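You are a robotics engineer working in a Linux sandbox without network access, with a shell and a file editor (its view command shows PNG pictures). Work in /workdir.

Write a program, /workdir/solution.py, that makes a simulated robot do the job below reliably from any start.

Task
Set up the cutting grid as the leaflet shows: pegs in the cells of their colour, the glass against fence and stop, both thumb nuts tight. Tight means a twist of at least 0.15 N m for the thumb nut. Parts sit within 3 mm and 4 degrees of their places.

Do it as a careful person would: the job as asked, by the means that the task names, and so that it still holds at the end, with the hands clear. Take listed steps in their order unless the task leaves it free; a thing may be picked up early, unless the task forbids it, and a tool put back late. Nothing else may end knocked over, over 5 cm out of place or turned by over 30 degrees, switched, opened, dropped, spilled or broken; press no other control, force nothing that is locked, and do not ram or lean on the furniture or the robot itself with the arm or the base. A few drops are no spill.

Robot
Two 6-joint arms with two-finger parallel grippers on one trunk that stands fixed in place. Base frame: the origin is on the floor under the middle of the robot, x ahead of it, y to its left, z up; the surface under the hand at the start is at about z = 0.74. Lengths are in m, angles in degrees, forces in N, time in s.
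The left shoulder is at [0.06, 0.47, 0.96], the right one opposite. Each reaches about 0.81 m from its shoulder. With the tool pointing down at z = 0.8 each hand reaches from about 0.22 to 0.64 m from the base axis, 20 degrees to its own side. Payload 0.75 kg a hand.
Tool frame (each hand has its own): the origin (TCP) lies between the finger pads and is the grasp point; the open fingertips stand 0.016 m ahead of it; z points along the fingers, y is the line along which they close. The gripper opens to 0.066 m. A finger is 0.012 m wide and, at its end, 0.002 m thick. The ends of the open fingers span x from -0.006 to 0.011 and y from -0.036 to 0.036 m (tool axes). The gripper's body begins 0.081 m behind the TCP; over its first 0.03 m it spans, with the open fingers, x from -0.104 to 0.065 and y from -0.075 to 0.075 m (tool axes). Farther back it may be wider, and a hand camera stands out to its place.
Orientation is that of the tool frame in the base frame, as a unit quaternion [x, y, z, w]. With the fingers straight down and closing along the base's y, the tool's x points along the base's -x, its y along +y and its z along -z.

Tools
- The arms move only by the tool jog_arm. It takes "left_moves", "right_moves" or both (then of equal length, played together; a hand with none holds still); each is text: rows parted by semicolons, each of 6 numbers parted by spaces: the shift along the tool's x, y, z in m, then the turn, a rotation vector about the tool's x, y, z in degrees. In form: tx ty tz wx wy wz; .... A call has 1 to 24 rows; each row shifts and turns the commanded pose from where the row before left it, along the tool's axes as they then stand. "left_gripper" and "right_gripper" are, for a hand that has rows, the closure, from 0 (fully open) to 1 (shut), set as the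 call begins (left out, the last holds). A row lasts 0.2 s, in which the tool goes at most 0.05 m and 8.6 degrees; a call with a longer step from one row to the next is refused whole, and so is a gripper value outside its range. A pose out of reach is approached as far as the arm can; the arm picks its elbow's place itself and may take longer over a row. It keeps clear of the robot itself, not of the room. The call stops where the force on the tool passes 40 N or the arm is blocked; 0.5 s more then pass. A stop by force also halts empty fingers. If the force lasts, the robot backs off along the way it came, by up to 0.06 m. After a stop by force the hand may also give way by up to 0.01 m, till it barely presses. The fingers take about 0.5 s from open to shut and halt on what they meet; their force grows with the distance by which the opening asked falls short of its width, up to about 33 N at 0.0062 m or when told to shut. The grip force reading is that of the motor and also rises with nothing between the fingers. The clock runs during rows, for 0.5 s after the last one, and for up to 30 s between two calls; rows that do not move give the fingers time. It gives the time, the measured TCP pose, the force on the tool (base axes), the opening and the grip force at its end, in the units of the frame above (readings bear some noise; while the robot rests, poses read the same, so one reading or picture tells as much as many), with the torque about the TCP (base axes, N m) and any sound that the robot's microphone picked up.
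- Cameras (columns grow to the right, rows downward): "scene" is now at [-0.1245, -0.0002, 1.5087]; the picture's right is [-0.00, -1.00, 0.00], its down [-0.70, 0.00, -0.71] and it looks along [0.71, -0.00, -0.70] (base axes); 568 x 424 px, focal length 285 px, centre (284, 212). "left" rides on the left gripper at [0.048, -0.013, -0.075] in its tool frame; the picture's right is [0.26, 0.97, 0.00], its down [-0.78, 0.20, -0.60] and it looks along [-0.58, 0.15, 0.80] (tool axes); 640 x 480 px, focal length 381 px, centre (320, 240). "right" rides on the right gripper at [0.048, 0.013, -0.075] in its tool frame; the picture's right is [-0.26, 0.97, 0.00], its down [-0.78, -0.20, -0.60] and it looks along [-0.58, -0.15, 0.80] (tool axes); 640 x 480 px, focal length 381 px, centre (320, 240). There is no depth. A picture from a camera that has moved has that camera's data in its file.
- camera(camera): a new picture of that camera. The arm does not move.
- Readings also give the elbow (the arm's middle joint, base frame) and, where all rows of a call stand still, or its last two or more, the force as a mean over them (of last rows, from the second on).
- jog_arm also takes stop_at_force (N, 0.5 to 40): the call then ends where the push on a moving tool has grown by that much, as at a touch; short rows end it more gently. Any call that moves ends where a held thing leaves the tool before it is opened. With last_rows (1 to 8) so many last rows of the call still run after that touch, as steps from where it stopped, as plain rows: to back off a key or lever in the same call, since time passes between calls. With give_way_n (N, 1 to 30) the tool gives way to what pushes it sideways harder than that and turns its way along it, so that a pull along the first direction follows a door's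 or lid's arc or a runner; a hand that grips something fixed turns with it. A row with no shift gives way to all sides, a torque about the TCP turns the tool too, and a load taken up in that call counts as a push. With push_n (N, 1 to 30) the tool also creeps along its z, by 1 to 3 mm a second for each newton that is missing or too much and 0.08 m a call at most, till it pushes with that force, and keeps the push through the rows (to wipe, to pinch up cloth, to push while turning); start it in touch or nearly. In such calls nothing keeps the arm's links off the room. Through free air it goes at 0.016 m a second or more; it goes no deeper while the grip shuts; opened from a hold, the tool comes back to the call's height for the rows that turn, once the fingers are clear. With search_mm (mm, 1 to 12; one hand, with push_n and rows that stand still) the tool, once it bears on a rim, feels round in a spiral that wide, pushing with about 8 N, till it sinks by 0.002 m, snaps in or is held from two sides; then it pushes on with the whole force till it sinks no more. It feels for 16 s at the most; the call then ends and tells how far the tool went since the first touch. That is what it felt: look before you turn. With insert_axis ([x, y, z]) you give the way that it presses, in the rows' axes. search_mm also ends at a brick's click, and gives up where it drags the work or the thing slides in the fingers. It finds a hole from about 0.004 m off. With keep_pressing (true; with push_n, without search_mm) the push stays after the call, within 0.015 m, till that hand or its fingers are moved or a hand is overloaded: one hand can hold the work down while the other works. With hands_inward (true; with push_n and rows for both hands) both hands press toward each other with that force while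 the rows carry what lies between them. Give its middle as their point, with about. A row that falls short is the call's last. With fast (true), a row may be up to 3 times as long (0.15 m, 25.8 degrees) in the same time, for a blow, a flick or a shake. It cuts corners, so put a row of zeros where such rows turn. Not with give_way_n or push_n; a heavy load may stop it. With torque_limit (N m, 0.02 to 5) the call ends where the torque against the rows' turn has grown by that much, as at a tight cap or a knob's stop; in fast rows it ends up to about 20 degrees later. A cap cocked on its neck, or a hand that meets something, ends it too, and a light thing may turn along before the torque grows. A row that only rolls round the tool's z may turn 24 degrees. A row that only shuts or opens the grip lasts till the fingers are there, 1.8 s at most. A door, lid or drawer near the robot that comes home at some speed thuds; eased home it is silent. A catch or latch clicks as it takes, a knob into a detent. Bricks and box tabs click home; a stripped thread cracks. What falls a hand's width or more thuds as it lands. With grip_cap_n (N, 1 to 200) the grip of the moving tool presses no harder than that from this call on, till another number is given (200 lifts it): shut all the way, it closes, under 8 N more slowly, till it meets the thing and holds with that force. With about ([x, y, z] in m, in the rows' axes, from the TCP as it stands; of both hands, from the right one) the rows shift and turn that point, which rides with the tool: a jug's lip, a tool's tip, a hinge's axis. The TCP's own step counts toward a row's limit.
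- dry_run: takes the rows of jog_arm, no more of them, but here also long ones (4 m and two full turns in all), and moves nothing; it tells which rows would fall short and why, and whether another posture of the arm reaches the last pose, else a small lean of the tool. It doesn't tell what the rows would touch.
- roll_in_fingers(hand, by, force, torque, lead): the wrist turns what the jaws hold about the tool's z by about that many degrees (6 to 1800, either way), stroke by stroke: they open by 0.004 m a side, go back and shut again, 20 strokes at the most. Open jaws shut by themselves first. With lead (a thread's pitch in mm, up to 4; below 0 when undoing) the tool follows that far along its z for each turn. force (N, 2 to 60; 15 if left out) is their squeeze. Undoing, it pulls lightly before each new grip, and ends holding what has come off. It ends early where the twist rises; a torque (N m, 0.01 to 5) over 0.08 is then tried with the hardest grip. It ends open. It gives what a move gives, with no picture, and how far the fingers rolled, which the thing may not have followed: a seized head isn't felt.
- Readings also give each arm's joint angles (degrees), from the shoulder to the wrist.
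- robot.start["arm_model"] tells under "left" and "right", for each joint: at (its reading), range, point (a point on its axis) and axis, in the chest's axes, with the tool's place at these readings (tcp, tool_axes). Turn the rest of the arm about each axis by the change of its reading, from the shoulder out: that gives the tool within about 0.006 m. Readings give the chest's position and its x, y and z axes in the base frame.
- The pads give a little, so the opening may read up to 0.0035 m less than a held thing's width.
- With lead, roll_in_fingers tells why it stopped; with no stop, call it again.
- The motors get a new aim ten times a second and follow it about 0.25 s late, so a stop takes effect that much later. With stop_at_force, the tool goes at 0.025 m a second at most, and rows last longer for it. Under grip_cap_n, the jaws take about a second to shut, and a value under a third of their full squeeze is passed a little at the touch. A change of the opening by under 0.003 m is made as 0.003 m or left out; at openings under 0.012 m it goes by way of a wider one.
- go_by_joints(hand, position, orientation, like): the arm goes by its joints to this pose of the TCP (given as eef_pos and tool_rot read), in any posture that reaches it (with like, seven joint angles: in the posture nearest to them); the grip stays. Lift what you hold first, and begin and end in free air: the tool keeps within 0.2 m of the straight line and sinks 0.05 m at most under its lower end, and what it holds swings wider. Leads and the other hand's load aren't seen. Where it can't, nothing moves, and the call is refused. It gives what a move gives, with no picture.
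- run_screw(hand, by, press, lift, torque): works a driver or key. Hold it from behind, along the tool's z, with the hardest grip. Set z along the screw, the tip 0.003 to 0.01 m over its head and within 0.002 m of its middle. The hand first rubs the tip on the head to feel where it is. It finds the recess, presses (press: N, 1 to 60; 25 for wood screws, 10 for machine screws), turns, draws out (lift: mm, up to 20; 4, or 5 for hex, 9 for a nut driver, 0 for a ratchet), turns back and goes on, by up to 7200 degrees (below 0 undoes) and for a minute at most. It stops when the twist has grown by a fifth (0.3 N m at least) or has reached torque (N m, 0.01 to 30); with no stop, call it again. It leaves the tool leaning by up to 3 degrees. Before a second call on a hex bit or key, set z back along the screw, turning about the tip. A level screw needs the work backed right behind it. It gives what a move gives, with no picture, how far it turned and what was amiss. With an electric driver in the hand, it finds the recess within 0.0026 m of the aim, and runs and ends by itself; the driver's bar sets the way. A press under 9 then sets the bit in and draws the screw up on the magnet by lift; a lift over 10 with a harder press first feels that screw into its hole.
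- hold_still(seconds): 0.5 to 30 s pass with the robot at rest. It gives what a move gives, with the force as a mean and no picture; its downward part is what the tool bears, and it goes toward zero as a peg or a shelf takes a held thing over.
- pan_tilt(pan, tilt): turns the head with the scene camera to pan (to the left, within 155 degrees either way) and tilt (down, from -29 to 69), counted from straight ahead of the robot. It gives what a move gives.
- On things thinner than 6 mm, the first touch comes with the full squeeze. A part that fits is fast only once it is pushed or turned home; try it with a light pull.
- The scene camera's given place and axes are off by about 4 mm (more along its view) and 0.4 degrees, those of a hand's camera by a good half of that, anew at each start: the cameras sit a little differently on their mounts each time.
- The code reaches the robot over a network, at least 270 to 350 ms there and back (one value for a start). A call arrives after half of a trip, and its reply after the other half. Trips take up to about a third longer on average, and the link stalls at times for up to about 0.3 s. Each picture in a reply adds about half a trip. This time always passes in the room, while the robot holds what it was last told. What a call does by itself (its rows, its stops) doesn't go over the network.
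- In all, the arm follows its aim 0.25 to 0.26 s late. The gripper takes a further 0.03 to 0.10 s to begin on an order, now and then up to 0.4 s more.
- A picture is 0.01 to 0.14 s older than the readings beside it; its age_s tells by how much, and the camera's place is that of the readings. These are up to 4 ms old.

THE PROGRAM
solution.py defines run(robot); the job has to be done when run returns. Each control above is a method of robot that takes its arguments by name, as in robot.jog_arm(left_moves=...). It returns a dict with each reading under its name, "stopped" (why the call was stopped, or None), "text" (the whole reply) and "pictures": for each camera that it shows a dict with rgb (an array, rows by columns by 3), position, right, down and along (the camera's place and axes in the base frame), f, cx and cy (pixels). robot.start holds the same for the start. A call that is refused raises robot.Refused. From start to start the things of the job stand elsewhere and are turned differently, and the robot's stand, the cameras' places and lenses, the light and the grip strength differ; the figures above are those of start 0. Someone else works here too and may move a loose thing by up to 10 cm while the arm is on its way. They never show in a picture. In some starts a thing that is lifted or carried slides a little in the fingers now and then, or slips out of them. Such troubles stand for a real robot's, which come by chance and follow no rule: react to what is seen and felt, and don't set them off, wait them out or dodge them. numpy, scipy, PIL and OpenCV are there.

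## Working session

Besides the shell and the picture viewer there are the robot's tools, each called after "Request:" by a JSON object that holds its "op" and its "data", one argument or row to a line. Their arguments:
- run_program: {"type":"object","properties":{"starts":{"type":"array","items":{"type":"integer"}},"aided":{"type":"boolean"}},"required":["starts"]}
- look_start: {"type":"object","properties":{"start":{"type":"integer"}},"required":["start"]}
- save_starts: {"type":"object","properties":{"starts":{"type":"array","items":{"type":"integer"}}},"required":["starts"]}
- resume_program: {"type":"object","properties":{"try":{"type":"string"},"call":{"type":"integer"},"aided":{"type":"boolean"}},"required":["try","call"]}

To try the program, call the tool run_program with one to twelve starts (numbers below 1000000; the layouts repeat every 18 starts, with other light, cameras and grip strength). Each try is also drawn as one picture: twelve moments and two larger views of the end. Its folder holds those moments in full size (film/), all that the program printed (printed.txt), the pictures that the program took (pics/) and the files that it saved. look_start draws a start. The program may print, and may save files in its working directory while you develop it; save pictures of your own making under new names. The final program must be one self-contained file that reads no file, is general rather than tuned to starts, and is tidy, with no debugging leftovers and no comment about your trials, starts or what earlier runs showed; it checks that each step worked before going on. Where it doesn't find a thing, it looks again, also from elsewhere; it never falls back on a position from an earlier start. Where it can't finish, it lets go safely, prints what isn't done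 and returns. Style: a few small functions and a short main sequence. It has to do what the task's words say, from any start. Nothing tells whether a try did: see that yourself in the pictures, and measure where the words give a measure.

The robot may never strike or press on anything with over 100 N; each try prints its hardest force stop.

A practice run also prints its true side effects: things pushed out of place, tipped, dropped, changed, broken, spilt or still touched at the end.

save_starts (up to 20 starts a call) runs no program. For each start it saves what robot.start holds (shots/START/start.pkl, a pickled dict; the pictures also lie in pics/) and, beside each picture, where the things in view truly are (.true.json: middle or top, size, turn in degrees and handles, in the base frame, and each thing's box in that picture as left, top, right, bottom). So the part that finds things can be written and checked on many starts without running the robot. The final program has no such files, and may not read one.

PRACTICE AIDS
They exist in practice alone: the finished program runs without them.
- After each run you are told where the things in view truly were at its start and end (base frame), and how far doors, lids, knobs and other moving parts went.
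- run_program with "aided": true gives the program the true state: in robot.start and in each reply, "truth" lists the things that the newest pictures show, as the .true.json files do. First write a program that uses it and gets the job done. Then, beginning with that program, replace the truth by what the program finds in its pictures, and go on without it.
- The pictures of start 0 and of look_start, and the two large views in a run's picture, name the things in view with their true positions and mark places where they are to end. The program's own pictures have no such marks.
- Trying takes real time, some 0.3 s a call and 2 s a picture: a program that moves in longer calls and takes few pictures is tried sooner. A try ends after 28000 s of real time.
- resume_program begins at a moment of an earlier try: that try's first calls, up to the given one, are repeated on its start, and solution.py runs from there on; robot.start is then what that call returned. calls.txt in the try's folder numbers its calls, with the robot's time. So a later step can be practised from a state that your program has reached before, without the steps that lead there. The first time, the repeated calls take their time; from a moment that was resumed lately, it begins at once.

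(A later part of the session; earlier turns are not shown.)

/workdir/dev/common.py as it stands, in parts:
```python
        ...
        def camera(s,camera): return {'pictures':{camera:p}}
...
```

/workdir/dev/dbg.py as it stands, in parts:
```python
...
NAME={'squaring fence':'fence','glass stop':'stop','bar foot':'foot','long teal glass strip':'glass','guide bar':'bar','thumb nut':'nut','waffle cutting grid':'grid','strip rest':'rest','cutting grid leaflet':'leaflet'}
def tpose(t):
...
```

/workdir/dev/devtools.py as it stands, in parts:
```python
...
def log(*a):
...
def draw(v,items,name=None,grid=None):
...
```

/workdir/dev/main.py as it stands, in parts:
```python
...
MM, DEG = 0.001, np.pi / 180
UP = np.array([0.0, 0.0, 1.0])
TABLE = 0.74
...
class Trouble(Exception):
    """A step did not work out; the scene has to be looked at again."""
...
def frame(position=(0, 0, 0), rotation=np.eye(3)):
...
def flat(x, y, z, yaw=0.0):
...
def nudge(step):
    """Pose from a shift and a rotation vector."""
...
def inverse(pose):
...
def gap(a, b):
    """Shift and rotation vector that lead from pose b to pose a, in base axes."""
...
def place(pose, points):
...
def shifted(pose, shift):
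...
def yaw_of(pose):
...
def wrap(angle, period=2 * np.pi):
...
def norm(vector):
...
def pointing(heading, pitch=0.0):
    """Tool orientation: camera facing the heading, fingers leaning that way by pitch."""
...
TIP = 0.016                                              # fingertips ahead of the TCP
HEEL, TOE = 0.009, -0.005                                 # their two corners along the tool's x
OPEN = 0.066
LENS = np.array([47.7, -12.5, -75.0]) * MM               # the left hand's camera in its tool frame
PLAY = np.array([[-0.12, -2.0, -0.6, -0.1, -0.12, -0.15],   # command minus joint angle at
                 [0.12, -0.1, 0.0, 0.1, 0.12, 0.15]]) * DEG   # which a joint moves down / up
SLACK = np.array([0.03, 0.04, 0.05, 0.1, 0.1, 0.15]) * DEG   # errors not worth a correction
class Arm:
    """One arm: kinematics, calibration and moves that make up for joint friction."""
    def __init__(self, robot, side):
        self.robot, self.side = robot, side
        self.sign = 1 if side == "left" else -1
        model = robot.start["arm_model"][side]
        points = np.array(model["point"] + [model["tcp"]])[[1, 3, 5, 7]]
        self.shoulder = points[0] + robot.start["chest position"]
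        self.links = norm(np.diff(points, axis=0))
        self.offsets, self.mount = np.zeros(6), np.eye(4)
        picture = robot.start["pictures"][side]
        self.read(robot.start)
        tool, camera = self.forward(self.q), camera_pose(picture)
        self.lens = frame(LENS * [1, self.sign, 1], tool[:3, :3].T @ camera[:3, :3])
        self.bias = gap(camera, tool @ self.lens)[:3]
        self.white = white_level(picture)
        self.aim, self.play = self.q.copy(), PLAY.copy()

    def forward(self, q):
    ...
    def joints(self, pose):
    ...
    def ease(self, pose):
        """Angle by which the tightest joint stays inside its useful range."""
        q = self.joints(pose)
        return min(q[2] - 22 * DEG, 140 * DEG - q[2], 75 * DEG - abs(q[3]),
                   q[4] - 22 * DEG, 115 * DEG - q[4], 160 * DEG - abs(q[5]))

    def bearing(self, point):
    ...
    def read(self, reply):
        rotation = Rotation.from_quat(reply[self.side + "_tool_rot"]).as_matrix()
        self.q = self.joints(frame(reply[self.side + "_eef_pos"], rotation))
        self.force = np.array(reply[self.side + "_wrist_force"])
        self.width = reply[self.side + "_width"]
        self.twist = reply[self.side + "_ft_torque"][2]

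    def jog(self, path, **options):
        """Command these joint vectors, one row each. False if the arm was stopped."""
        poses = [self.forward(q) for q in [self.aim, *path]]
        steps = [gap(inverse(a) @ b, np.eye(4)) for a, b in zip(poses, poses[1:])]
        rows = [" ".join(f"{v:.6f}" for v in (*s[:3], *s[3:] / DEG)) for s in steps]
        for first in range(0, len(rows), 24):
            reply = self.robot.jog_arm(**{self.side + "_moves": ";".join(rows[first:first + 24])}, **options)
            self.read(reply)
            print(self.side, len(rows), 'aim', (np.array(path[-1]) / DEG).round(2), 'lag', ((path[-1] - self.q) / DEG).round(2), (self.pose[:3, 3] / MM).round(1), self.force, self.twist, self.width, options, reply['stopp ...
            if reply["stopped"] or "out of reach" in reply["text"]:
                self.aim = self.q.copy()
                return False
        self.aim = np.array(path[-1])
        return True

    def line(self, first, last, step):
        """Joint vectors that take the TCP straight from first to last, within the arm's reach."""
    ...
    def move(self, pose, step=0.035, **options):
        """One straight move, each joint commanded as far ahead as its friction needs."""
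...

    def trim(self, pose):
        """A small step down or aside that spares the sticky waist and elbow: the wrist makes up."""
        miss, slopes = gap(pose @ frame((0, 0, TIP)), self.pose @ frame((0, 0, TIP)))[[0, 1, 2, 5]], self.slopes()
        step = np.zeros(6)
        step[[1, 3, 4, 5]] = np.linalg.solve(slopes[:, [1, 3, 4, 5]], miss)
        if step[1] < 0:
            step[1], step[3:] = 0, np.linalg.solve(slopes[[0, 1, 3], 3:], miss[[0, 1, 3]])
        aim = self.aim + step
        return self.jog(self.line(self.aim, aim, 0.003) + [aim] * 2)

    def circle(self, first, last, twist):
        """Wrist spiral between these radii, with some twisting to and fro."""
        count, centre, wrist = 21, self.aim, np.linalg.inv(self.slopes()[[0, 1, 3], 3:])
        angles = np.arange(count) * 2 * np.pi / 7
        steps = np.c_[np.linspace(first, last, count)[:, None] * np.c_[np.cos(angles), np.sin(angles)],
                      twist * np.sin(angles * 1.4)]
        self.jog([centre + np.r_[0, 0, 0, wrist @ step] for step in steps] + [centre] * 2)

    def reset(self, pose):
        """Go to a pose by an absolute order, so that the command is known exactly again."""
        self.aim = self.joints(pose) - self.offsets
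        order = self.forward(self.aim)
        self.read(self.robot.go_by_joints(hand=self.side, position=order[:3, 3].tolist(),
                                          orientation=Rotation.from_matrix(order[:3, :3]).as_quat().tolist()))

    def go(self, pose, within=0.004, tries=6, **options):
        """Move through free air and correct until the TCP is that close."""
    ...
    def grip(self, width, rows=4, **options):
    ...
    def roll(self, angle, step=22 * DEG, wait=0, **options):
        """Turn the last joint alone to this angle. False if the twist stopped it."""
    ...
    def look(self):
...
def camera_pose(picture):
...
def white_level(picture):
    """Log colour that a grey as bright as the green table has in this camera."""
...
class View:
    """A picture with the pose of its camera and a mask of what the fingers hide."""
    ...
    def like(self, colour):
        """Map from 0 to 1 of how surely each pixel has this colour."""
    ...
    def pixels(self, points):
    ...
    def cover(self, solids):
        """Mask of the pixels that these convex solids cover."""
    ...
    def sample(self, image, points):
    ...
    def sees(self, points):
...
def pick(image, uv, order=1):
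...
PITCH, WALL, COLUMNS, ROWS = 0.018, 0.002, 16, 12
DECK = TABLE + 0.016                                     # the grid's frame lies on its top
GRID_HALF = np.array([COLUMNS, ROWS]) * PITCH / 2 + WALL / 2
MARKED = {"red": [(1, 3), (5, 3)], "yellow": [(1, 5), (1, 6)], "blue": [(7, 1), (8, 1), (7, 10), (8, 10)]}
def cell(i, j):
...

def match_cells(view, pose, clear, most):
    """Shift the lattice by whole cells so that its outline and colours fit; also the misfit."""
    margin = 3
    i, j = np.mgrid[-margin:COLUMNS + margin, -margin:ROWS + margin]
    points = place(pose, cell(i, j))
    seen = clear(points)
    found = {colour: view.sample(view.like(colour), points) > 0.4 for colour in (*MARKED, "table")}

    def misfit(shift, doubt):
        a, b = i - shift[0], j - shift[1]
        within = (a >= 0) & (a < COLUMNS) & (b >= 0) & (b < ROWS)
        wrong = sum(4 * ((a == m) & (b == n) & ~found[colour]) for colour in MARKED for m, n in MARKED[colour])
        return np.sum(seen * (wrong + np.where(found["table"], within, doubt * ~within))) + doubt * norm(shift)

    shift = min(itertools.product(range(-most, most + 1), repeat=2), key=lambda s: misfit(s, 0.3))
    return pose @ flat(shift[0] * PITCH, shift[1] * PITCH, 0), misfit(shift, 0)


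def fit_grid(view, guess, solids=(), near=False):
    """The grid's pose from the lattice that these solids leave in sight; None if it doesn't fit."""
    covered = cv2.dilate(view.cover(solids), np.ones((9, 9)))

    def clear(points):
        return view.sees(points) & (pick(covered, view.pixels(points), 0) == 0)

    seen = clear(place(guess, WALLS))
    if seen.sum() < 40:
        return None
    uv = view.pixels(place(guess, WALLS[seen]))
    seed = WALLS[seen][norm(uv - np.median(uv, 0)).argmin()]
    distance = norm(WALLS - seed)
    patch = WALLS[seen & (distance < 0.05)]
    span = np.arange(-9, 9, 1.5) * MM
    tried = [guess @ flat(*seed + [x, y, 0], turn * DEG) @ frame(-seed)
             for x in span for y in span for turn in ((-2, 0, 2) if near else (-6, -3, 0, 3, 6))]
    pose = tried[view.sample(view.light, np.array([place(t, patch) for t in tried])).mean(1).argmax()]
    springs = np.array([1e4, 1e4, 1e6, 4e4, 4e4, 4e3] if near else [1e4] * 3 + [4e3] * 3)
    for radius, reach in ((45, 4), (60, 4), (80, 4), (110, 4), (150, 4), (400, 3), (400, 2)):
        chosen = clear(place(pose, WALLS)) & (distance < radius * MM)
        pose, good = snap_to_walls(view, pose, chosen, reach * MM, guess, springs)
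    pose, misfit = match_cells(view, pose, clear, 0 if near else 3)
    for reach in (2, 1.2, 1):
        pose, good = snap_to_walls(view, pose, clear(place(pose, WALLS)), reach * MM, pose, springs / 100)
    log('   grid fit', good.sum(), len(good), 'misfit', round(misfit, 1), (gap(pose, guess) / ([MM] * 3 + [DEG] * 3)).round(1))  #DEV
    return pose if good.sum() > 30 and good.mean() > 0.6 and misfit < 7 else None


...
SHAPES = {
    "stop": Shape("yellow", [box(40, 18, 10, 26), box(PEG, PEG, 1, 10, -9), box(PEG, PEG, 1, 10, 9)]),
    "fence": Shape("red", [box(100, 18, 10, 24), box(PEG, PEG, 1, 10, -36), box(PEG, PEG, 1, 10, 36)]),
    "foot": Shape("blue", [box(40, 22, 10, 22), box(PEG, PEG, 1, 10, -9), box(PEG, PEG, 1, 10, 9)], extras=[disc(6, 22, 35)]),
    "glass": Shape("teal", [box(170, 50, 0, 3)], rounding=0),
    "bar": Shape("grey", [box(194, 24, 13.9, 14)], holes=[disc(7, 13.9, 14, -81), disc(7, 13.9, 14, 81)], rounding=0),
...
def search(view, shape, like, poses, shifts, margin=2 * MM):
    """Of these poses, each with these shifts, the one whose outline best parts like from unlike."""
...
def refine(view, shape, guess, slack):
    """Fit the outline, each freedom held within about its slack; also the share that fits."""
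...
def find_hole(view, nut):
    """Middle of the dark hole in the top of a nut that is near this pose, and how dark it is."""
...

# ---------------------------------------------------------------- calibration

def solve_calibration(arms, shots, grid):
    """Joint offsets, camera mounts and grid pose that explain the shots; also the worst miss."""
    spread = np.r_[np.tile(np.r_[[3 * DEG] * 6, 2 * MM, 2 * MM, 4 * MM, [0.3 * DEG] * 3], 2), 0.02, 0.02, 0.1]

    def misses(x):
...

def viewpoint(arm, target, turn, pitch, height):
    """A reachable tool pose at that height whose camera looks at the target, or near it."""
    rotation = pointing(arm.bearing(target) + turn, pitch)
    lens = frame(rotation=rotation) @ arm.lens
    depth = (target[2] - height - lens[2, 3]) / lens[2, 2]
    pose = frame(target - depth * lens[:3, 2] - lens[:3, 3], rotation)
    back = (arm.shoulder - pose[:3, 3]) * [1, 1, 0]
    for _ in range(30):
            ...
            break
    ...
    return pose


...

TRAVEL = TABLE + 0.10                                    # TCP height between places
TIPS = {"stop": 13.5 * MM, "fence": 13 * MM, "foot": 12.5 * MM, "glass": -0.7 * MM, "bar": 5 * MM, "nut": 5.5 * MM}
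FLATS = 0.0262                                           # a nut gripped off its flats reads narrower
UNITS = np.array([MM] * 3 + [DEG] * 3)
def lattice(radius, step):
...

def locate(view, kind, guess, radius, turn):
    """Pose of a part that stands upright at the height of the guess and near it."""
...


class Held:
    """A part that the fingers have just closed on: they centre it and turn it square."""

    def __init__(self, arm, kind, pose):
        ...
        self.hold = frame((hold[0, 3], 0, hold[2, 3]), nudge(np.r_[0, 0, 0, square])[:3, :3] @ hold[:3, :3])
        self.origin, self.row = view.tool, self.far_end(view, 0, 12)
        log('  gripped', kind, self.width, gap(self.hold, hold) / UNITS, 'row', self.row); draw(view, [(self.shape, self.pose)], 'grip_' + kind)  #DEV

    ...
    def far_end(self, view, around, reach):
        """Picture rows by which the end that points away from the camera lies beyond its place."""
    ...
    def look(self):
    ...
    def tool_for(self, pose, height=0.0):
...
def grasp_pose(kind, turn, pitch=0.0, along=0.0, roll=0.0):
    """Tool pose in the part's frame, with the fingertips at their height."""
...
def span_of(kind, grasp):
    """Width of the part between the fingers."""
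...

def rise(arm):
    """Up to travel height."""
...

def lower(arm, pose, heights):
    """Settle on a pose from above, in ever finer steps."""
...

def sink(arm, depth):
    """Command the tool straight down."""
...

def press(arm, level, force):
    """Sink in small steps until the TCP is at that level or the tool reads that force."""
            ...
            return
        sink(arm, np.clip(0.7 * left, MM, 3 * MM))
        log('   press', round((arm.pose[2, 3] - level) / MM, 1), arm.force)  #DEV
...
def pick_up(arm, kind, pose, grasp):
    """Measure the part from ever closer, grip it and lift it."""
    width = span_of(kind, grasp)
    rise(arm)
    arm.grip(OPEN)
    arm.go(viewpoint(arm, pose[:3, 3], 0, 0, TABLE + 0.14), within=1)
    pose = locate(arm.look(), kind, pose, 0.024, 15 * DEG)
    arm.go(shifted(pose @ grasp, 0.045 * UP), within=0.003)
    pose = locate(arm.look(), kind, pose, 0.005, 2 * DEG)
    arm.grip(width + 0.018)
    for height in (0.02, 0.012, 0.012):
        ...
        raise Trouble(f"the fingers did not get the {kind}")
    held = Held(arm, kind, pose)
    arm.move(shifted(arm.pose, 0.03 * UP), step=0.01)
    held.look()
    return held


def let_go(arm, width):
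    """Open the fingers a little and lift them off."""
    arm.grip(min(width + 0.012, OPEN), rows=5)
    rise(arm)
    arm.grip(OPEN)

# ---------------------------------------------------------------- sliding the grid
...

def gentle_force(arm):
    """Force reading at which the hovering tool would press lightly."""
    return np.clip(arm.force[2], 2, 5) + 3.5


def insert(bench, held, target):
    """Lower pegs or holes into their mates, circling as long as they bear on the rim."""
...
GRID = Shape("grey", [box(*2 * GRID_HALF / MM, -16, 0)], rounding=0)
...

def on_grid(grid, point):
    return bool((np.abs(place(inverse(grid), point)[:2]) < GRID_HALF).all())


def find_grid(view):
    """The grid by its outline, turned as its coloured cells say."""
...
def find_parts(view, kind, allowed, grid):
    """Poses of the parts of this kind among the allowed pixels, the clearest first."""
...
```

```bash
cd /workdir/dev; python - <<'E'
def sub(p,a,b):
    s=open(p).read(); assert s.count(a)==1,(p,a,s.count(a)); open(p,'w').write(s.replace(a,b))
def between(p,a,b,new):
    s=open(p).read(); i=s.index(a); j=s.index(b,i) if b else len(s); open(p,'w').write(s[:i]+new+s[j:])
p='src/b_arm.py'
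between(p,'    def trim(self','    def circle','''    def sink(self, depth, aside=(0, 0, 0)):
        """Command the fingertips down and aside (x, y, yaw), sparing the sticky waist and elbow."""
        slopes, step = self.slopes(), np.zeros(6)
        step[[1, 3, 4, 5]] = np.linalg.solve(slopes[:, [1, 3, 4, 5]], np.insert(np.float64(aside), 2, -depth))
        if depth >= 0 and step[1] < SLACK[1]:
            step[1], step[3:] = 0, np.linalg.solve(slopes[[0, 1, 3], 3:], aside)
        first = self.aim.copy()
        if step[1] > 0:
            first[1] = max(first[1], self.q[1] + self.play[1, 1] - 0.25 * DEG)
        self.jog([first] + self.line(first, first + step, 0.003) + [first + step] * 2)

    def trim(self, pose):
        """A small step toward a pose that is no higher than the tool."""
        miss = gap(pose @ frame((0, 0, TIP)), self.pose @ frame((0, 0, TIP)))
        self.sink(max(-miss[2], 0), miss[[0, 1, 5]])

''')
sub(p,'''        q = self.joints(pose)
        return min(q[2] - 22 * DEG, 140 * DEG - q[2], 75 * DEG - abs(q[3]),
                   q[4] - 22 * DEG, 115 * DEG - q[4], 160 * DEG - abs(q[5]))
''','''        q = self.joints(pose) - self.offsets
        room = place(self.forward(q), (0, 0, -0.1))[0] - NEAREST
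        return min(q[2] - 22 * DEG, 140 * DEG - q[2], 75 * DEG - abs(q[3]),
                   q[4] - 20 * DEG, 115 * DEG - q[4], 160 * DEG - abs(q[5]), 15 * room)
''')
sub(p,'''OPEN = 0.066
''','''OPEN = 0.066
NEAREST = 0.24                                           # x at which the gripper meets the robot's deck
''')
sub(p,'''        self.twist = reply[self.side + "_ft_torque"][2]
''','''        self.twist = reply[self.side + "_ft_torque"][2]
        self.posture = list(reply[self.side + "_joint angles"])
''')
sub(p,'''position=order[:3, 3].tolist(),
''','''position=order[:3, 3].tolist(), like=self.posture,
''')
sub(p,'''        self.aim, self.play = self.q.copy(), PLAY.copy()
''','''        self.aim, self.play, self.held, self.parked = self.q.copy(), PLAY.copy(), None, False
''')
sub(p,'''        poses = [self.forward(q) for q in [self.aim, *path]]
''','''        poses, self.parked = [self.forward(q) for q in [self.aim, *path]], False
''')
p='src/d_grid.py'
between(p,'def match_cells','def fit_grid','''def match_cells(view, pose, clear, most):
    """Shift the lattice by whole cells so that its outline and colours fit; also the misfit.

    A seated peg hides its cell, but shows the same colour a little higher.
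    """
    i, j = np.mgrid[-3:COLUMNS + 3, -3:ROWS + 3]
    points = place(pose, cell(i, j))
    seen, table = clear(points), view.sample(view.like("table"), points) > 0.4
    low, high = ({colour: view.sees(p) & (view.sample(view.like(colour), p) > 0.4) for colour in MARKED}
                 for p in (points, points + 0.013 * UP))

    def misfit(shift, doubt):
        a, b = i - shift[0], j - shift[1]
        within = (a >= 0) & (a < COLUMNS) & (b >= 0) & (b < ROWS)
        marks = [(colour, (a == m) & (b == n)) for colour in MARKED for m, n in MARKED[colour]]
        wrong = sum(4 * (at & seen & ~low[colour]).sum() for colour, at in marks) + (seen & table & within).sum()
        right = sum((at & (low[colour] | high[colour])).sum() for colour, at in marks)
        return wrong + doubt * (0.3 * (seen & ~table & ~within).sum() + norm(shift) - 2 * right)

    shift = min(itertools.product(range(-most, most + 1), repeat=2), key=lambda s: misfit(s, 1))
    return pose @ flat(shift[0] * PITCH, shift[1] * PITCH, 0), misfit(shift, 0)


''')
sub(p,'''def fit_grid(view, guess, solids=(), near=False):
    """The grid's pose from the lattice that these solids leave in sight; None if it doesn't fit."""
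''','''def fit_grid(view, guess, solids=(), cells=0, near=False):
    """The grid's pose from the lattice that these solids leave in sight; None if it doesn't fit.

    The guess may be off by so many whole cells; a near one is trusted for height and tilt.
    """
''')
sub(p,'0 if near else 3)','cells)')
p='src/f_cal.py'
between(p,'def viewpoint',None,'''def viewpoint(arm, target, height=TABLE + 0.14, turn=0.0, pitch=0.0):
    """A reachable tool pose at that height whose camera looks at the target, or near it."""
    rotation = pointing(arm.bearing(target) + turn, pitch)
    lens = frame(rotation=rotation) @ arm.lens
    depth = (target[2] - height - lens[2, 3]) / lens[2, 2]
    pose = frame(target - depth * lens[:3, 2] - lens[:3, 3], rotation)
    back = (arm.shoulder - pose[:3, 3]) * [1, 1, 0]
    for _ in range(30):
        if arm.joints(pose)[2] > 35 * DEG:
            break
        pose = shifted(pose, 0.01 * back / norm(back))
    return shifted(pose, (max(NEAREST + 0.02 - place(pose, (0, 0, -0.1))[0], 0), 0, 0))


def rise(arm):
    """Up to travel height."""
    if arm.pose[2, 3] < TRAVEL - 0.01:
        arm.move(shifted(arm.pose, (TRAVEL - arm.pose[2, 3]) * UP), step=0.02)


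def park(arm):
    """Out of the way of the head's camera and of the other arm."""
    if not arm.parked:
        pose = frame((0.27, arm.sign * 0.56, 1.0), pointing(0))
        rise(arm)
        arm.go(pose, within=1)
        arm.reset(pose)
        arm.parked = True


def calibrate(arms, grid):
    """Look at the grid from many postures with each arm; the grid's pose."""
    shots = []
    for arm in arms:
        arm.offsets, arm.mount = np.zeros(6), np.eye(4)
    for arm in arms:
        missed = 0
        for height, turn, pitch in ((0.95, 0, 0), (0.93, -35, -15), (0.88, -70, 0), (0.86, -30, 20), (0.85, 0, 0),
                                    (0.86, 0, 25), (0.86, 35, 15), (0.88, 70, -5), (0.88, 20, -20)):
            arm.go(viewpoint(arm, grid[:3, 3], height, arm.sign * turn * DEG, pitch * DEG), within=1)
            view = arm.look()
            pose = fit_grid(view, grid, cells=3)
            draw(view, [], 'cal', pose) if pose is None else None  #DEV
            worst, missed = 0, missed + (pose is None)
            if pose is not None:
                shots.append((arm, arm.q, inverse(pose) @ view.camera))
                grid, worst = solve_calibration(arms, shots, grid)
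                log('  cal', arm.side, round(worst, 1), (arm.offsets / DEG).round(2), grid[:2, 3].round(4), round(yaw_of(grid) / DEG, 2))  #DEV
            if worst > 6 or missed > 2:
                raise Trouble("the pictures of the grid do not agree")
        park(arm)
    return grid


''')
sub(p,'''# ---------------------------------------------------------------- calibration

''','''# ---------------------------------------------------------------- calibration

TRAVEL = TABLE + 0.10                                    # TCP height between places


''')
p='src/g_hand.py'
sub(p,'''TRAVEL = TABLE + 0.10                                    # TCP height between places
''','')
between(p,'def rise(arm)','def lower','')
between(p,'def sink(arm','def press','''def gentle_force(arm):
    """Force reading at which the hovering tool would press lightly."""
    return np.clip(arm.force[2], 2, 5) + 3.5


''')
sub(p,'        sink(arm, np.clip','        arm.sink(np.clip')
between(p,'def locate','class Held','''def locate(view, kind, guesses, radius, turn):
    """Pose of a part that stands upright near one of these guesses, at its height."""
    shape, fits = SHAPES[kind], []
    for guess in guesses:
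        poses = [guess @ flat(0, 0, 0, a * turn) for a in np.linspace(-1, 1, 7 + 6 * int(turn > 20 * DEG))]
        pose, contrast = search(view, shape, view.like(shape.colour), poses, lattice(radius, radius / 12))
        fits.append((*refine(view, shape, pose, np.array([30, 30, 0.05, 0.05, 0.05, 300]) * UNITS), contrast))
    pose, share, contrast = max(fits, key=lambda fit: fit[1])
    log('  locate', kind, round(contrast, 2), round(share, 2), gap(pose, guess) / UNITS); draw(view, [(shape, pose)], 'loc_' + kind)  #DEV
    if contrast < 0.3 or share < 0.4:
        raise Trouble(f"the {kind} is not where it was seen")
    return pose


''')
sub(p,'''    """Measure the part from ever closer, grip it and lift it."""
    width = span_of(kind, grasp)
    rise(arm)
    arm.grip(OPEN)
    arm.go(viewpoint(arm, pose[:3, 3], 0, 0, TABLE + 0.14), within=1)
    pose = locate(arm.look(), kind, pose, 0.024, 15 * DEG)
    arm.go(shifted(pose @ grasp, 0.045 * UP), within=0.003)
    pose = locate(arm.look(), kind, pose, 0.005, 2 * DEG)
''','''    """Measure the part from close by, grip it and lift it."""
    width = span_of(kind, grasp)
    arm.go(shifted(pose @ grasp, 0.075 * UP), within=1)
    arm.go(shifted(pose @ grasp, 0.045 * UP), within=0.003)
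    pose = locate(arm.look(), kind, [pose], 0.008, 3 * DEG)
''')
sub(p,'''    held = Held(arm, kind, pose)
    arm.move(shifted(arm.pose, 0.03 * UP), step=0.01)
    held.look()
    return held
''','''    arm.held = Held(arm, kind, pose)
    arm.move(shifted(arm.pose, 0.03 * UP), step=0.01)
    arm.held.look()
    return arm.held
''')
sub(p,'''def let_go(arm, width):
    """Open the fingers a little and lift them off."""
    arm.grip(min(width + 0.012, OPEN), rows=5)
    rise(arm)
    arm.grip(OPEN)
''','''def let_go(arm, room=0.012):
    """Open the fingers a little and lift them off."""
    if arm.width > 0.008:
        arm.grip(min(arm.width + room, OPEN), rows=5)
    arm.held = None
    rise(arm)
    arm.grip(OPEN)


def set_down(held, pose):
    """Put the part down on this spot."""
    arm = held.arm
    rise(arm)
    arm.go(held.tool_for(pose, 0.05))
    lower(arm, held.tool_for(pose), (0.02, 0.008))
    press(arm, held.tool_for(pose)[2, 3], gentle_force(arm) - 1)
    let_go(arm)
''')
sub(p,'self.origin, self.row = view.tool, self.far_end(view, 0, 12)','self.origin, self.row = view.tool @ self.hold, self.far_end(view, 0, 12)')
E
cat > src/h_drag.py <<'E'

# ---------------------------------------------------------------- sliding the grid

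def measure_grid(bench, arm, point=(0, 0, 0), height=TABLE + 0.14):
    """Look at a point of the grid from above and update the grid's pose."""
    rise(arm)
    arm.go(viewpoint(arm, place(bench.grid, point), height), within=1)
    view = arm.look()
    grid = fit_grid(view, bench.grid, bench.solids(), cells=int(not any(point)))
    draw(view, [], 'grid', grid)  #DEV
    if grid is None:
        raise Trouble("the grid is not where it was seen")
    bench.grid = grid
    return view


def follow_grid(bench, view, solids=(), near=False):
    """Update the grid's pose from a close picture. If it is not near, the picture has to confirm it."""
    grid = fit_grid(view, bench.grid, bench.solids() + list(solids), near=near)
    spot = place(inverse(bench.grid), view.tool[:3, 3]) * [1, 1, 0]
    if grid is not None and norm(place(grid, spot) - place(bench.grid, spot)) < 0.005:
        bench.grid = grid
    elif not near:
        raise Trouble("the grid is not where it was seen")


def wall_grasp(i, j, turn):
    """Tool pose in the grid's frame, leaning so that a corner of each finger dips in beside this cell."""
    return flat(*cell(i, j), turn) @ frame((-0.003, 0, -0.0045), pointing(0, 25 * DEG)) @ frame((-HEEL, 0, -TIP))


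def slide_grid(bench, arm, grasp, shift):
    """Take the grid by two of its walls and slide it over the table."""
    measure_grid(bench, arm)
    arm.grip(0.034)
    arm.go(shifted(bench.grid @ grasp, 0.07 * UP), within=1)
    arm.go(shifted(bench.grid @ grasp, 0.035 * UP))
    follow_grid(bench, arm.look())
    pose = bench.grid @ grasp
    lower(arm, pose, (0.02, 0.009))
    press(arm, pose[2, 3], gentle_force(arm))
    log('  in cell', gap(arm.pose, pose) / UNITS, arm.force)  #DEV
    if arm.pose[2, 3] > pose[2, 3] + 0.002:
        raise Trouble("the fingers did not get into the grid")
    arm.grip(0, rows=6)
    if abs(arm.width - PITCH - WALL) > 0.004:
        raise Trouble("the fingers did not get the grid")
    before = arm.pose
    arm.move(shifted(before, shift), step=0.008)
    log('  slid', arm.width, gap(arm.pose, shifted(before, shift)) / UNITS, arm.force)  #DEV
    moved = arm.pose @ inverse(before) @ bench.grid
    bench.grid = flat(*moved[:2, 3], DECK, yaw_of(moved))
    let_go(arm, 0.01)


E
cat > src/i_fit.py <<'E'
# ---------------------------------------------------------------- fitting parts

PLACES = {"stop": flat(-0.117, 0, -0.01, 90 * DEG), "fence": flat(-0.081, -0.045, -0.01),
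          "foot 1": flat(0, 0.081, -0.01), "foot 2": flat(0, -0.081, -0.01),
          "glass": flat(-0.023, -0.011, 0), "bar": flat(0, 0, 0.004, 90 * DEG),
          "nut 1": flat(0, 0.081, 0.018), "nut 2": flat(0, -0.081, 0.018)}
ENTRY = {"stop": 0.01, "fence": 0.01, "foot": 0.01, "bar": 0.013, "nut": 0.007}   # first touch above the place
TIGHT = 0.19                                             # 0.15 N m and the wrist's own friction


def kind_of(name):
    return name.split()[0]


def watch(bench, held, target, near=True):
    """Measure part and grid in one picture; the part's x, y and yaw off its target, in grid axes."""
    view = held.look()
    follow_grid(bench, view, [place(held.pose, solid) for solid in held.shape.solids], near)
    miss = gap(inverse(bench.grid) @ held.pose, target)
    log('  miss', miss / UNITS, held.arm.force); draw(view, [(held.shape, held.pose), (held.shape, bench.grid @ target, (255, 255, 0))], 'watch_' + held.kind, bench.grid)  #DEV
    return miss[[0, 1, 5]]


def approach(bench, held, target):
    """Carry the part to some millimetres above its target."""
    rise(held.arm)
    held.arm.go(held.tool_for(bench.grid @ target, max(TRAVEL - held.tool_for(bench.grid @ target)[2, 3], 0.05)), within=1)
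    held.arm.go(held.tool_for(bench.grid @ target, 0.035))
    watch(bench, held, target, near=False)
    lower(held.arm, held.tool_for(bench.grid @ target), (0.018, 0.007))
    watch(bench, held, target)


def steer(bench, held, target):
    """Bring the part to just above its target."""
    approach(bench, held, target)
    lower(held.arm, held.tool_for(bench.grid @ target), (0.004, 0.003))
    for _ in range(3):
        miss = watch(bench, held, target)
        if norm(miss[:2]) + abs(miss[2]) * held.shape.size[0] / 2 < 0.6 * MM:
            break
        held.arm.trim(held.tool_for(bench.grid @ target, 0.002))


def insert(bench, held, target):
    """Lower pegs or holes into their mates, circling as long as they bear on the rim."""
    arm = held.arm
    steer(bench, held, target @ flat(0, 0, ENTRY[held.kind]))
    level, force = held.tool_for(bench.grid @ target)[2, 3], gentle_force(arm)
    for radius in np.array([1, 2, 3, 4, 5, 6]) * MM:
        press(arm, level - 0.002, force)
        if arm.pose[2, 3] < level + 0.002:
            return let_go(arm)
        arm.circle(radius - MM, radius + MM, radius / 0.25)
        log('   circled', gap(inverse(bench.grid @ target) @ held.pose, np.eye(4)) / UNITS, arm.force)  #DEV
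    raise Trouble(f"the {held.kind} does not go in")


def glass_gap(x, y, yaw):
    """Widest gap at the stop or along the fence, for a glass that far off its place."""
    return max(x, y - 0.085 * yaw, y - 0.008 * yaw)


def lay_glass(bench, held, target):
    """Lower the glass clear of fence and stop, swing it against both and set it down."""
    arm, clear = held.arm, 0.004
    tips = max(-place(inverse(held.hold), [(HEEL, 0, TIP), (TOE, 0, TIP)])[:, 2].min(), 0)
    swing = nudge(np.array([0, 0, 0, 1, -1, 0]) * clear / (arm.links[2] + TIP))[:3, :3]
    approach(bench, held, frame(target[:3, 3] + (clear, clear, tips + 0.002), swing @ target[:3, :3]))
    for push, height in ((0, 4.5), (1, 3), (1.5, 2), (2, 2), (2, 2)):
        arm.trim(held.tool_for(bench.grid @ shifted(target, np.array([-push, -push, height]) * MM + tips * UP)))
        if glass_gap(*watch(bench, held, target)) < 0 and height < 4:
            break
    press(arm, held.tool_for(bench.grid @ target, tips + 0.0005)[2, 3], gentle_force(arm) - 1.5)
    watch(bench, held, target)  #DEV
    let_go(arm, 0.008)


def regrip(arm, angle):
    """Take the nut anew with the wrist turned back to this angle."""
    arm.grip(0.036, rows=3)
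    arm.roll(angle)
    arm.grip(0)
    if arm.width < 0.022:
        raise Trouble("the nut got out of the fingers")


def tighten(arm, angle):
    """Twist on from this wrist angle; whether the nut resists with the torque that is asked for."""
    regrip(arm, angle)
    twists = []
    for _ in range(3):
        arm.roll(arm.aim[5] + 4 * DEG)
        twists.append(arm.twist)
    log('  twists', twists, arm.width, (arm.aim - arm.q)[5] / DEG)  #DEV
    return np.mean(sorted(twists)[1:]) > TIGHT


def start_nut(bench, held, target):
    """Set the nut on its stud and give it half a turn."""
    arm = held.arm
    target = target @ flat(0, 0, ENTRY["nut"], arm.joints(held.tool_for(bench.grid @ target))[5] + 60 * DEG)
    steer(bench, held, target)
    entry, force = held.tool_for(bench.grid @ target)[2, 3], gentle_force(arm)
    free = arm.forward(arm.aim)[2, 3] - arm.pose[2, 3]
    for radius in (1 * MM, 2.5 * MM):
        press(arm, entry - 0.003, force)
        log('  on stud', (arm.pose[2, 3] - entry) / MM, arm.force)  #DEV
        if radius < 2 * MM or arm.pose[2, 3] > entry - 1.2 * MM:
            arm.circle(radius - MM, radius + MM, 0)
        arm.roll(arm.aim[5] + 90 * DEG, step=10 * DEG)
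    log('  started', (arm.pose[2, 3] - entry) / MM, arm.force, arm.width)  #DEV
    if arm.pose[2, 3] > entry:
        raise Trouble("the nut does not go on its stud")
    arm.held = None
    arm.sink(arm.forward(arm.aim)[2, 3] - free - entry + 0.003)


def screw(bench, held, target):
    """Start the nut, run it down stroke by stroke and tighten it."""
    arm = held.arm
    start_nut(bench, held, target)
    end = arm.aim[5]
    for _ in range(16):
        regrip(arm, end - 240 * DEG)
        ran = arm.roll(end, step=10.1 * DEG, torque_limit=0.13)
        log('  stroke', ran, round((arm.q[5] - end) / DEG + 240), gap(held.pose, bench.grid @ target)[:3] / MM, arm.width, arm.twist)  #DEV
        if not ran:
            angle = arm.q[5] - 40 * DEG
            if [tighten(arm, angle) for _ in range(3)].count(True) >= 2:
                return let_go(arm)
    raise Trouble("the nut does not get tight")


def check(bench, arm, name):
    """Look whether the part that was let go sits in its place."""
    kind, target = kind_of(name), PLACES[name]
    bench.seated.append(name)
    try:
        view = measure_grid(bench, arm, target[:3, 3] + (1e-6, 0, 0), TRAVEL + 0.02)
    finally:
        bench.seated.remove(name)
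    if kind == "nut":
        hole, depth = find_hole(view, bench.grid @ target)
        log('  CHECK nut', depth, (place(inverse(bench.grid @ target), hole)) / MM)  #DEV
        return
    if kind == "bar":
        pose, share = refine(view, SHAPES[kind], bench.grid @ target, np.array([30, 30, 0.05, 0.05, 0.05, 300]) * UNITS)
        log('  CHECK bar', share, gap(inverse(bench.grid) @ pose, target) / UNITS); draw(view, [(SHAPES[kind], pose)], 'check')  #DEV
        return
    miss = gap(inverse(bench.grid) @ locate(view, kind, [bench.grid @ target], 0.008, 3 * DEG), target)[[0, 1, 5]]
    log('  CHECK', name, miss / [MM, MM, DEG])  #DEV
    if glass_gap(*miss) > 1.3 * MM if kind == "glass" else norm(miss[:2]) > 2.5 * MM:
        raise Trouble(f"the {kind} does not sit right")


E
cat >> src/j_scene.py <<'E'


class Bench:
    """What is known of the table: the grid, the parts seated on it, the loose ones and the free room."""

    def __init__(self, robot):
        self.robot, self.arms = robot, [Arm(robot, side) for side in ("left", "right")]
        self.grid, self.seated, self.loose = None, [], []
        self.bias = np.zeros(3)

    def solids(self):
        return [place(self.grid @ PLACES[name], solid) for name in self.seated for solid in SHAPES[kind_of(name)].solids]

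    def nearest(self, pose):
        return min(self.arms, key=lambda arm: norm(pose[:3, 3] - arm.shoulder))

    def view(self):
        for arm in self.arms:
            park(arm)
        reply = self.robot.camera(camera="scene")
        picture = reply["pictures"]["scene"]
        import dbg; dbg.report(reply)  #DEV
        return View(picture, shifted(camera_pose(picture), self.bias), white_level(picture))

    def calibrate(self):
        """Calibrate the arms on the grid, and the head's camera on what they measured."""
        seen = find_grid(self.view())
        self.grid = calibrate(self.arms, seen)
        self.bias += self.grid[:3, 3] - seen[:3, 3]

    def survey(self):
        view = self.view()
        seen = find_grid(view)
        log('  survey', (gap(seen, self.grid) / UNITS)[[0, 1, 5]])  #DEV
        if norm(place(seen, GRID.solids[0]) - place(self.grid, GRID.solids[0])).max() > 0.018:
            self.grid = seen
        grid, seated = view.cover([place(self.grid, GRID.solids[0])]), view.cover(self.solids())
        marks = view.cover([place(self.grid, cell(*ij) + lattice(0.01, 0.02)) for cells in MARKED.values() for ij in cells])
        other = cv2.morphologyEx(np.uint8(view.like("table") < 0.5), cv2.MORPH_CLOSE, np.ones((3, 3)))
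        disk = cv2.getStructuringElement(cv2.MORPH_ELLIPSE, (int(view.focal * 0.075) | 1,) * 2)
        large = cv2.morphologyEx(other, cv2.MORPH_OPEN, disk)
        allowed = (grow(large, 1) <= grid) & (marks + grow(seated, 1) == 0)
        missing = [kind_of(name) for name in PLACES if name not in self.seated]
        self.loose = [(kind, pose) for kind in SHAPES if kind in missing
                      for pose in find_parts(view, kind, allowed, self.grid)[:missing.count(kind)]]
        parts = view.cover([place(pose, solid) for kind, pose in self.loose if kind != "glass" for solid in SHAPES[kind].solids])
        self.map_table(view, other, large, grow(grid | seated, 3), grow(parts, 3))
        draw(view, [(SHAPES[k], p) for k, p in self.loose] + [(GRID, self.grid)], 'survey')  #DEV

    def map_table(self, view, other, large, grid, parts):
        """Map the table's near edge, the room around each spot, what is in the way and how high the leaflet leans."""
        other, large, grid, parts = (pick(mask, view.pixels(MAP), 0) > 0 for mask in (other, large, grid, parts))
        self.edge = MAP[np.argmax((~other).mean(1) > 0.3), 0, 0]
        beyond = MAP[..., 0] > self.edge + 0.025
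        self.room = cv2.distanceTransform(np.uint8(~(other | grid | parts)), cv2.DIST_L2, 5) * SPACING
        fixed = cv2.morphologyEx(np.uint8(other & beyond & ~grid & ~parts), cv2.MORPH_OPEN, np.ones((2, 2)))
        self.fixed = MAP[cv2.morphologyEx(fixed, cv2.MORPH_GRADIENT, np.ones((2, 2))) > 0]
        self.heights = TABLE + 1.4 * SPACING * np.cumsum(grow(np.uint8(large & beyond & ~grid), 2), 0)

    def headroom(self, tool):
        """How far the gripper's body stays above the leaflet."""
        points = place(tool, BODY)
        index = (points[:, :2] - MAP[0, 0, :2]) / SPACING
        return np.min(points[:, 2] - pick(self.heights, index[:, ::-1]))


E
python - <<'E'
p='/workdir/dev/src/j_scene.py'; s=open(p).read()
s=s.replace('''

def on_grid''','''SPACING = 0.005
MAP = np.array([[(x, y, TABLE) for y in np.arange(-0.65, 0.65, SPACING)] for x in np.arange(0.15, 0.85, SPACING)])
BODY = np.array([(x, y, -0.081) for x in (-0.104, -0.02, 0.065) for y in (-0.085, 0, 0.085)])


def grow(mask, pixels):
    return cv2.dilate(mask, np.ones((2 * pixels + 1,) * 2))


def on_grid''',1)
open(p,'w').write(s)
E
cat > src/k_plan.py <<'E'
# ---------------------------------------------------------------- planning

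FARTHEST = 0.56                                          # an arm that reaches farther is too straight for fine work
LEAN = {"stop": 10, "fence": 10, "foot": 10, "glass": 30, "bar": 20, "nut": 0}   # most pitch for fitting, degrees


def strain(arm, points, margin=0.0):
    """How far these points lie outside the range in which the arm does fine work."""
    nearest = NEAREST + 0.006 + place(arm.forward(arm.joints(flat(0.26, 0, 0.8) @ DOWN) + arm.offsets), (0, 0, -0.1))[0] - 0.26
    return (np.maximum(norm((points - arm.shoulder)[..., :2]) - FARTHEST + margin, 0)
            + np.maximum(nearest + margin - points[..., 0], 0))


def choose_job(bench, names):
    """The hardest of these places, with the part and the arm that suit it best."""
    def effort(name, pose, arm):
        there, here = (norm((p[:3, 3] - arm.shoulder)[:2]) for p in (bench.grid @ PLACES[name], pose))
        return there + 0.1 * here + 5 * max(here - FARTHEST, 0) * (arm is not bench.nearest(pose))

    jobs = [min(options, key=lambda job: effort(*job)) for name in names
            if (options := [(name, pose, arm) for kind, pose in bench.loose if kind == kind_of(name) for arm in bench.arms])]
    if not jobs:
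        raise Trouble(f"the {kind_of(names[0])} is not in sight")
    return max(jobs, key=lambda job: effort(*job))


def in_the_way(grid, shift, points):
    """For each point: whether the sliding grid would come too close to it."""
    local = place(inverse(grid), points - np.linspace(0, 1, 9)[:, None, None] * shift)
    distance = (np.abs(local[..., :2]) - GRID_HALF).max(-1)
    return distance.min(0) < np.minimum(distance[0], 0.025) - 0.003


def plan_slide(bench, name, part, arm):
    """The shift that brings this place, and the next ones if it can, within reach; and the parts in its way."""
    shifts = lattice(0.24, 0.008)
    others = [(kind, pose) for kind, pose in bench.loose if pose is not part]
    costs = 0.1 * norm(shifts) + 5 * strain(arm, (bench.grid @ PLACES[name])[:3, 3] + shifts, 0.015)
    for k, later in enumerate(n for n in PLACES if n != name and n not in bench.seated):
        arms = [bench.nearest(pose) for kind, pose in others if kind == kind_of(later)] or bench.arms
        strains = np.min([strain(a, (bench.grid @ PLACES[later])[:3, 3] + shifts, 0.01) for a in arms], 0)
        costs += 1.5 * 0.7**k * np.minimum(strains, 0.02)
    overhang = bench.edge - 0.015 - place(bench.grid, GRID.solids[0])[:, 0].min()
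    good = (strain(arm, (bench.grid @ PLACES[name])[:3, 3] + shifts, 0.004) == 0) & (shifts[:, 0] > min(overhang, -MM))
    movable = [(kind, pose) for kind, pose in bench.loose if kind != "glass" and not on_grid(bench.grid, pose[:3, 3])]
    plans = []
    for cost, shift in zip(costs[good], shifts[good]):
        if not in_the_way(bench.grid, shift, bench.fixed).any():
            blocking = [(kind, pose) for kind, pose in movable
                        if in_the_way(bench.grid, shift, place(pose, SHAPES[kind].points[::8])).any()]
            plans.append((cost + 0.05 * len(blocking), shift, blocking))
    if not plans:
        raise Trouble("there is no room to slide the grid within reach")
    return min(plans, key=lambda plan: plan[0])[1:]


def choose_walls(bench, shift):
    """The arm and the free cell by which the grid slides most easily."""
    parts = [(kind_of(name), bench.grid @ PLACES[name]) for name in bench.seated] + bench.loose
    taken = np.concatenate([place(pose, SHAPES[kind].points) for kind, pose in parts])[:, :2]
    grasps = [wall_grasp(i, j, turn * DEG) for i in range(1, COLUMNS - 1) for j in range(1, ROWS - 1)
              if norm(taken - place(bench.grid, cell(i, j))[:2]).min() > 0.036 for turn in range(0, 360, 90)]

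    def comfort(option):
        arm, tool = option[0], bench.grid @ option[1]
        return min(arm.ease(tool), arm.ease(shifted(tool, shift)), 20 * DEG) - 0.5 * norm(option[1][:2, 3])

    return max(itertools.product(bench.arms, grasps), key=comfort)


def grasps_of(kind):
    """Ways to take a part, each with what speaks against it and the turns of its place that it fits."""
    turns = {"nut": range(0, 360, 30), "foot": range(0, 360, 90), "stop": range(0, 360, 90)}.get(kind, (0, 180))
    offsets = {"fence": (-14, -30), "glass": (-10, 10, -25, 25, -40, 40), "bar": (0, -20, 20, -40, 40)}.get(kind, (0,))
    for turn, pitch, offset in itertools.product(turns, range(-30, 50, 10), offsets):
        along = offset * MM * np.cos(turn * DEG)
        fits = abs(pitch) <= LEAN[kind] and (kind == "nut" or turn % 180 == 0)
        flips = [0] if kind == "nut" else [0 if along > 0 else np.pi] if kind == "glass" else [0, np.pi]
        yield grasp_pose(kind, turn * DEG, pitch * DEG, along), abs(pitch) / 10 + (offset / 25)**2, flips * fits


def choose_grasp(bench, arm, kind, pose, target=None):
    """The best grasp, and the target as it suits that grasp; None if the part has to be set down nearer first."""
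    def awkwardness(tool):
        q = arm.joints(tool)
        return (max(45 - q[2] / DEG, 0)**2 / 60 + 100 * max(0.04 - bench.headroom(tool), 0) + 0.2 * abs(q[5])
                + (1000 * (0.1 - arm.ease(tool)) if arm.ease(tool) < 0 else 0))

    options = []
    for grasp, cost, flips in grasps_of(kind):
        cost += awkwardness(pose @ grasp)
        options.append((cost + (50 if kind == "glass" else 3), grasp, None))
        for turned in [target @ flat(0, 0, 0, flip) for flip in flips if target is not None]:
            options.append((cost + (kind != "nut") * awkwardness(bench.grid @ turned @ grasp), grasp, turned))
    cost, grasp, target = min(options, key=lambda option: option[0])
    log('  grasp', round(cost, 1), 'along', round(grasp[0, 3], 3), 'pitch', round(np.arccos(-grasp[2, 2]) / DEG), arm.joints(pose @ grasp) / DEG, None if target is None else arm.joints(bench.grid @ target @ grasp) / DEG, round(bench.headroom(pose @ grasp), 3))  #DEV
    if cost > 50:
        raise Trouble(f"the {kind} is out of reach")
    return grasp, target


def free_spot(bench, held):
    """A clear spot for the part on its arm's side of the table, where the grid will not come."""
    arm, spots = held.arm, MAP[::2, ::2][bench.room[::2, ::2] > norm(held.shape.size[:2]) / 2 + 0.03]
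    for spot in sorted(spots, key=lambda p: norm(p[:2] - (0.42, arm.sign * 0.42))):
        pose = flat(*spot, arm.bearing(spot) - yaw_of(inverse(held.hold) @ DOWN))
        if arm.ease(held.tool_for(pose)) > 3 * DEG and strain(arm, spot, 0.02) == 0:
            return pose
    raise Trouble(f"there is no room to put the {held.kind} down")


# ---------------------------------------------------------------- the job

STAGES = (["stop", "fence"], ["foot 1", "foot 2"], ["glass"], ["bar"], ["nut 1", "nut 2"])


def fetch(bench, arm, kind, pose, target=None):
    """Look at a part from above and pick it up; also the target as it suits the grasp."""
    rise(arm)
    arm.go(viewpoint(arm, pose[:3, 3]), within=1)
    sunk = [shifted(pose, -0.01 * UP)] * (on_grid(bench.grid, pose[:3, 3]) and kind in ("stop", "fence", "foot"))
    pose = locate(arm.look(), kind, [pose] + sunk, 0.03, (30 if kind in ("stop", "foot") else 15) * DEG)
    grasp, target = choose_grasp(bench, arm, kind, pose, target)
    return pick_up(arm, kind, pose, grasp), target


def put_aside(bench, held):
    set_down(held, held.origin if held.kind == "glass" else free_spot(bench, held))


def bring_grid(bench, name, part, arm):
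    """Slide the grid so that the arm reaches this place, or first clear a part out of its way."""
    shift, blocking = plan_slide(bench, name, part, arm)
    log('===== slide', shift, 'from', bench.grid[:2, 3].round(3), 'blocking', [k for k, _ in blocking])  #DEV
    if blocking:
        kind, pose = blocking[0]
        put_aside(bench, fetch(bench, bench.nearest(pose), kind, pose)[0])
    else:
        slide_grid(bench, *choose_walls(bench, shift), shift)


def advance(bench, names):
    """Look at the table and take one step toward filling these places."""
    bench.survey()
    for arm in bench.arms:
        if arm.held:
            return put_aside(bench, arm.held)
    name, part, arm = choose_job(bench, names)
    log('===== job', name, arm.side, part[:2, 3].round(3), (bench.grid @ PLACES[name])[:2, 3].round(3))  #DEV
    if strain(arm, (bench.grid @ PLACES[name])[:3, 3]) > 0:
        return bring_grid(bench, name, part, arm)
    measure_grid(bench, arm)
    held, target = fetch(bench, arm, kind_of(name), part, PLACES[name])
    if target is None:
        return put_aside(bench, held)
    {"glass": lay_glass, "nut": screw}.get(held.kind, insert)(bench, held, target)
    check(bench, arm, name)
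    bench.seated.append(name)


def persist(bench, step, done):
    """Repeat a step until it is done, freeing the hands after each trouble."""
    troubles = 0
    for _ in range(20):
        if done() or troubles > 5:
            break
        try:
            step()
        except Trouble as trouble:
            print("Trouble:", trouble)
            log('TROUBLE', trouble)  #DEV
            troubles += 1
            for arm in bench.arms:
                if not arm.parked and not (arm.held and arm.width > 0.008):
                    let_go(arm)
    return done()


def run(robot):
    bench = Bench(robot)
    robot.pan_tilt(pan=0, tilt=52)
    going = persist(bench, bench.calibrate, lambda: bench.grid is not None)
    for stage in STAGES:
        import dbg; dbg.save(bench, stage)  #DEV
        going = going and persist(bench, lambda: advance(bench, [name for name in stage if name not in bench.seated]),
                                  lambda: set(stage) <= set(bench.seated))
    for arm in bench.arms:
        park(arm)
    bench.view()  #DEV
    left = [name for name in PLACES if name not in bench.seated]
    print("Not done: " + ", ".join(left) if left else "The cutting grid is set up.")
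E
python - <<'E'
p='/workdir/dev/src/b_arm.py'; s=open(p).read()
s=s.replace("OPEN = 0.066\n","OPEN = 0.066\nDOWN = frame(rotation=pointing(0))\n"); open(p,'w').write(s)
E
cat >> dbg.py <<'E'
from devtools import log
LAST=[None]
def report(reply):
    if 'truth' not in reply: return
    TT=[t for t in reply['truth'] if t['name'] in NAME]; T=[tpose(t) for t in TT]; g=[p for k,p in T if k=='grid']
    if not g: return
    out=[]
    for (k,p),t in zip(T,TT):
        r=inverse(g[0])@p
        if k=='grid': out.append('grid(%.0f %.0f %.0f)'%(p[0,3]/MM,p[1,3]/MM,yaw_of(p)/DEG))
        elif k not in('leaflet',) and (abs(r[:2,3])<GRID_HALF).all(): out.append('%s[%.0f %.0f %.0f %.0f]'%(k,*r[:3,3]/MM,wrap(yaw_of(r),np.pi/2)/DEG))
        if t['tilt']>2 and k!='leaflet': out.append('TILT %s %s at %s'%(k,t['tilt'],t['centre']))
    log('TRUTH',*out)
def save(bench,stage):
    r=bench.robot; bench.robot=None
    for a in bench.arms: a.robot=None
    pickle.dump(bench,open('%s.pkl'%stage[0].split()[0],'wb')); bench.robot=r
    for a in bench.arms: a.robot=r
    log('SAVED',stage,'t',r.hold_still(seconds=.5)['t'])
def load(robot,name):
    s=pickle.load(open(name,'rb')); s.robot=robot
    for a in s.arms: a.robot=robot
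    return s
E
./build.sh; cat > ../solution.py <<'E'
import sys; sys.path.insert(0,'/workdir/dev')
from main import run
E
python -c "import main"
```

```text
(no output)
```

Request:
{"op": "run_program", "data": {
  "starts": [22],
  "aided": true
}}

```text
start 22: the program ran to its end; ended at 1683 s after 767 calls; force stops 0; side effects: none; picture: runs/044_start22/film.png
truly, at the start (base frame, m): waffle cutting grid middle [0.402, -0.096, 0.748], turned -94.0 degrees; squaring fence middle [0.443, 0.325, 0.752], turned 139.0 degrees; glass stop middle [0.46, 0.143, 0.753], turned -167.0 degrees; bar foot middle [0.37, 0.182, 0.757], turned -91.0 degrees; bar foot middle [0.31, -0.416, 0.757], turned -27.0 degrees; long teal glass strip middle [0.556, 0.21, 0.759], turned -90.0 degrees; guide bar middle [0.539, -0.361, 0.747], turned 28.0 degrees; thumb nut middle [0.433, -0.283, 0.748], turned -176.0 degrees; thumb nut middle [0.326, -0.298, 0.748], turned 140.0 degrees; strip rest middle [0.556, 0.21, 0.749], turned -90.0 degrees
truly, at the end (base frame, m): waffle cutting grid middle [0.34, -0.038, 0.748], turned -95.0 degrees; squaring fence middle [0.303, 0.047, 0.758], turned 84.0 degrees; glass stop middle [0.351, 0.079, 0.759], turned -95.0 degrees; bar foot middle [0.259, -0.03, 0.763], turned -97.0 degrees; bar foot middle [0.421, -0.045, 0.763], turned 84.0 degrees; long teal glass strip middle [0.331, -0.014, 0.757], turned -96.0 degrees; guide bar middle [0.34, -0.038, 0.767], turned 84.0 degrees; thumb nut middle [0.259, -0.03, 0.782], turned -92.0 degrees; thumb nut middle [0.421, -0.045, 0.782], turned 169.0 degrees
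Trouble: the bar does not go in
Trouble: the bar does not go in
Trouble: the bar does not go in
The cutting grid is set up.
```

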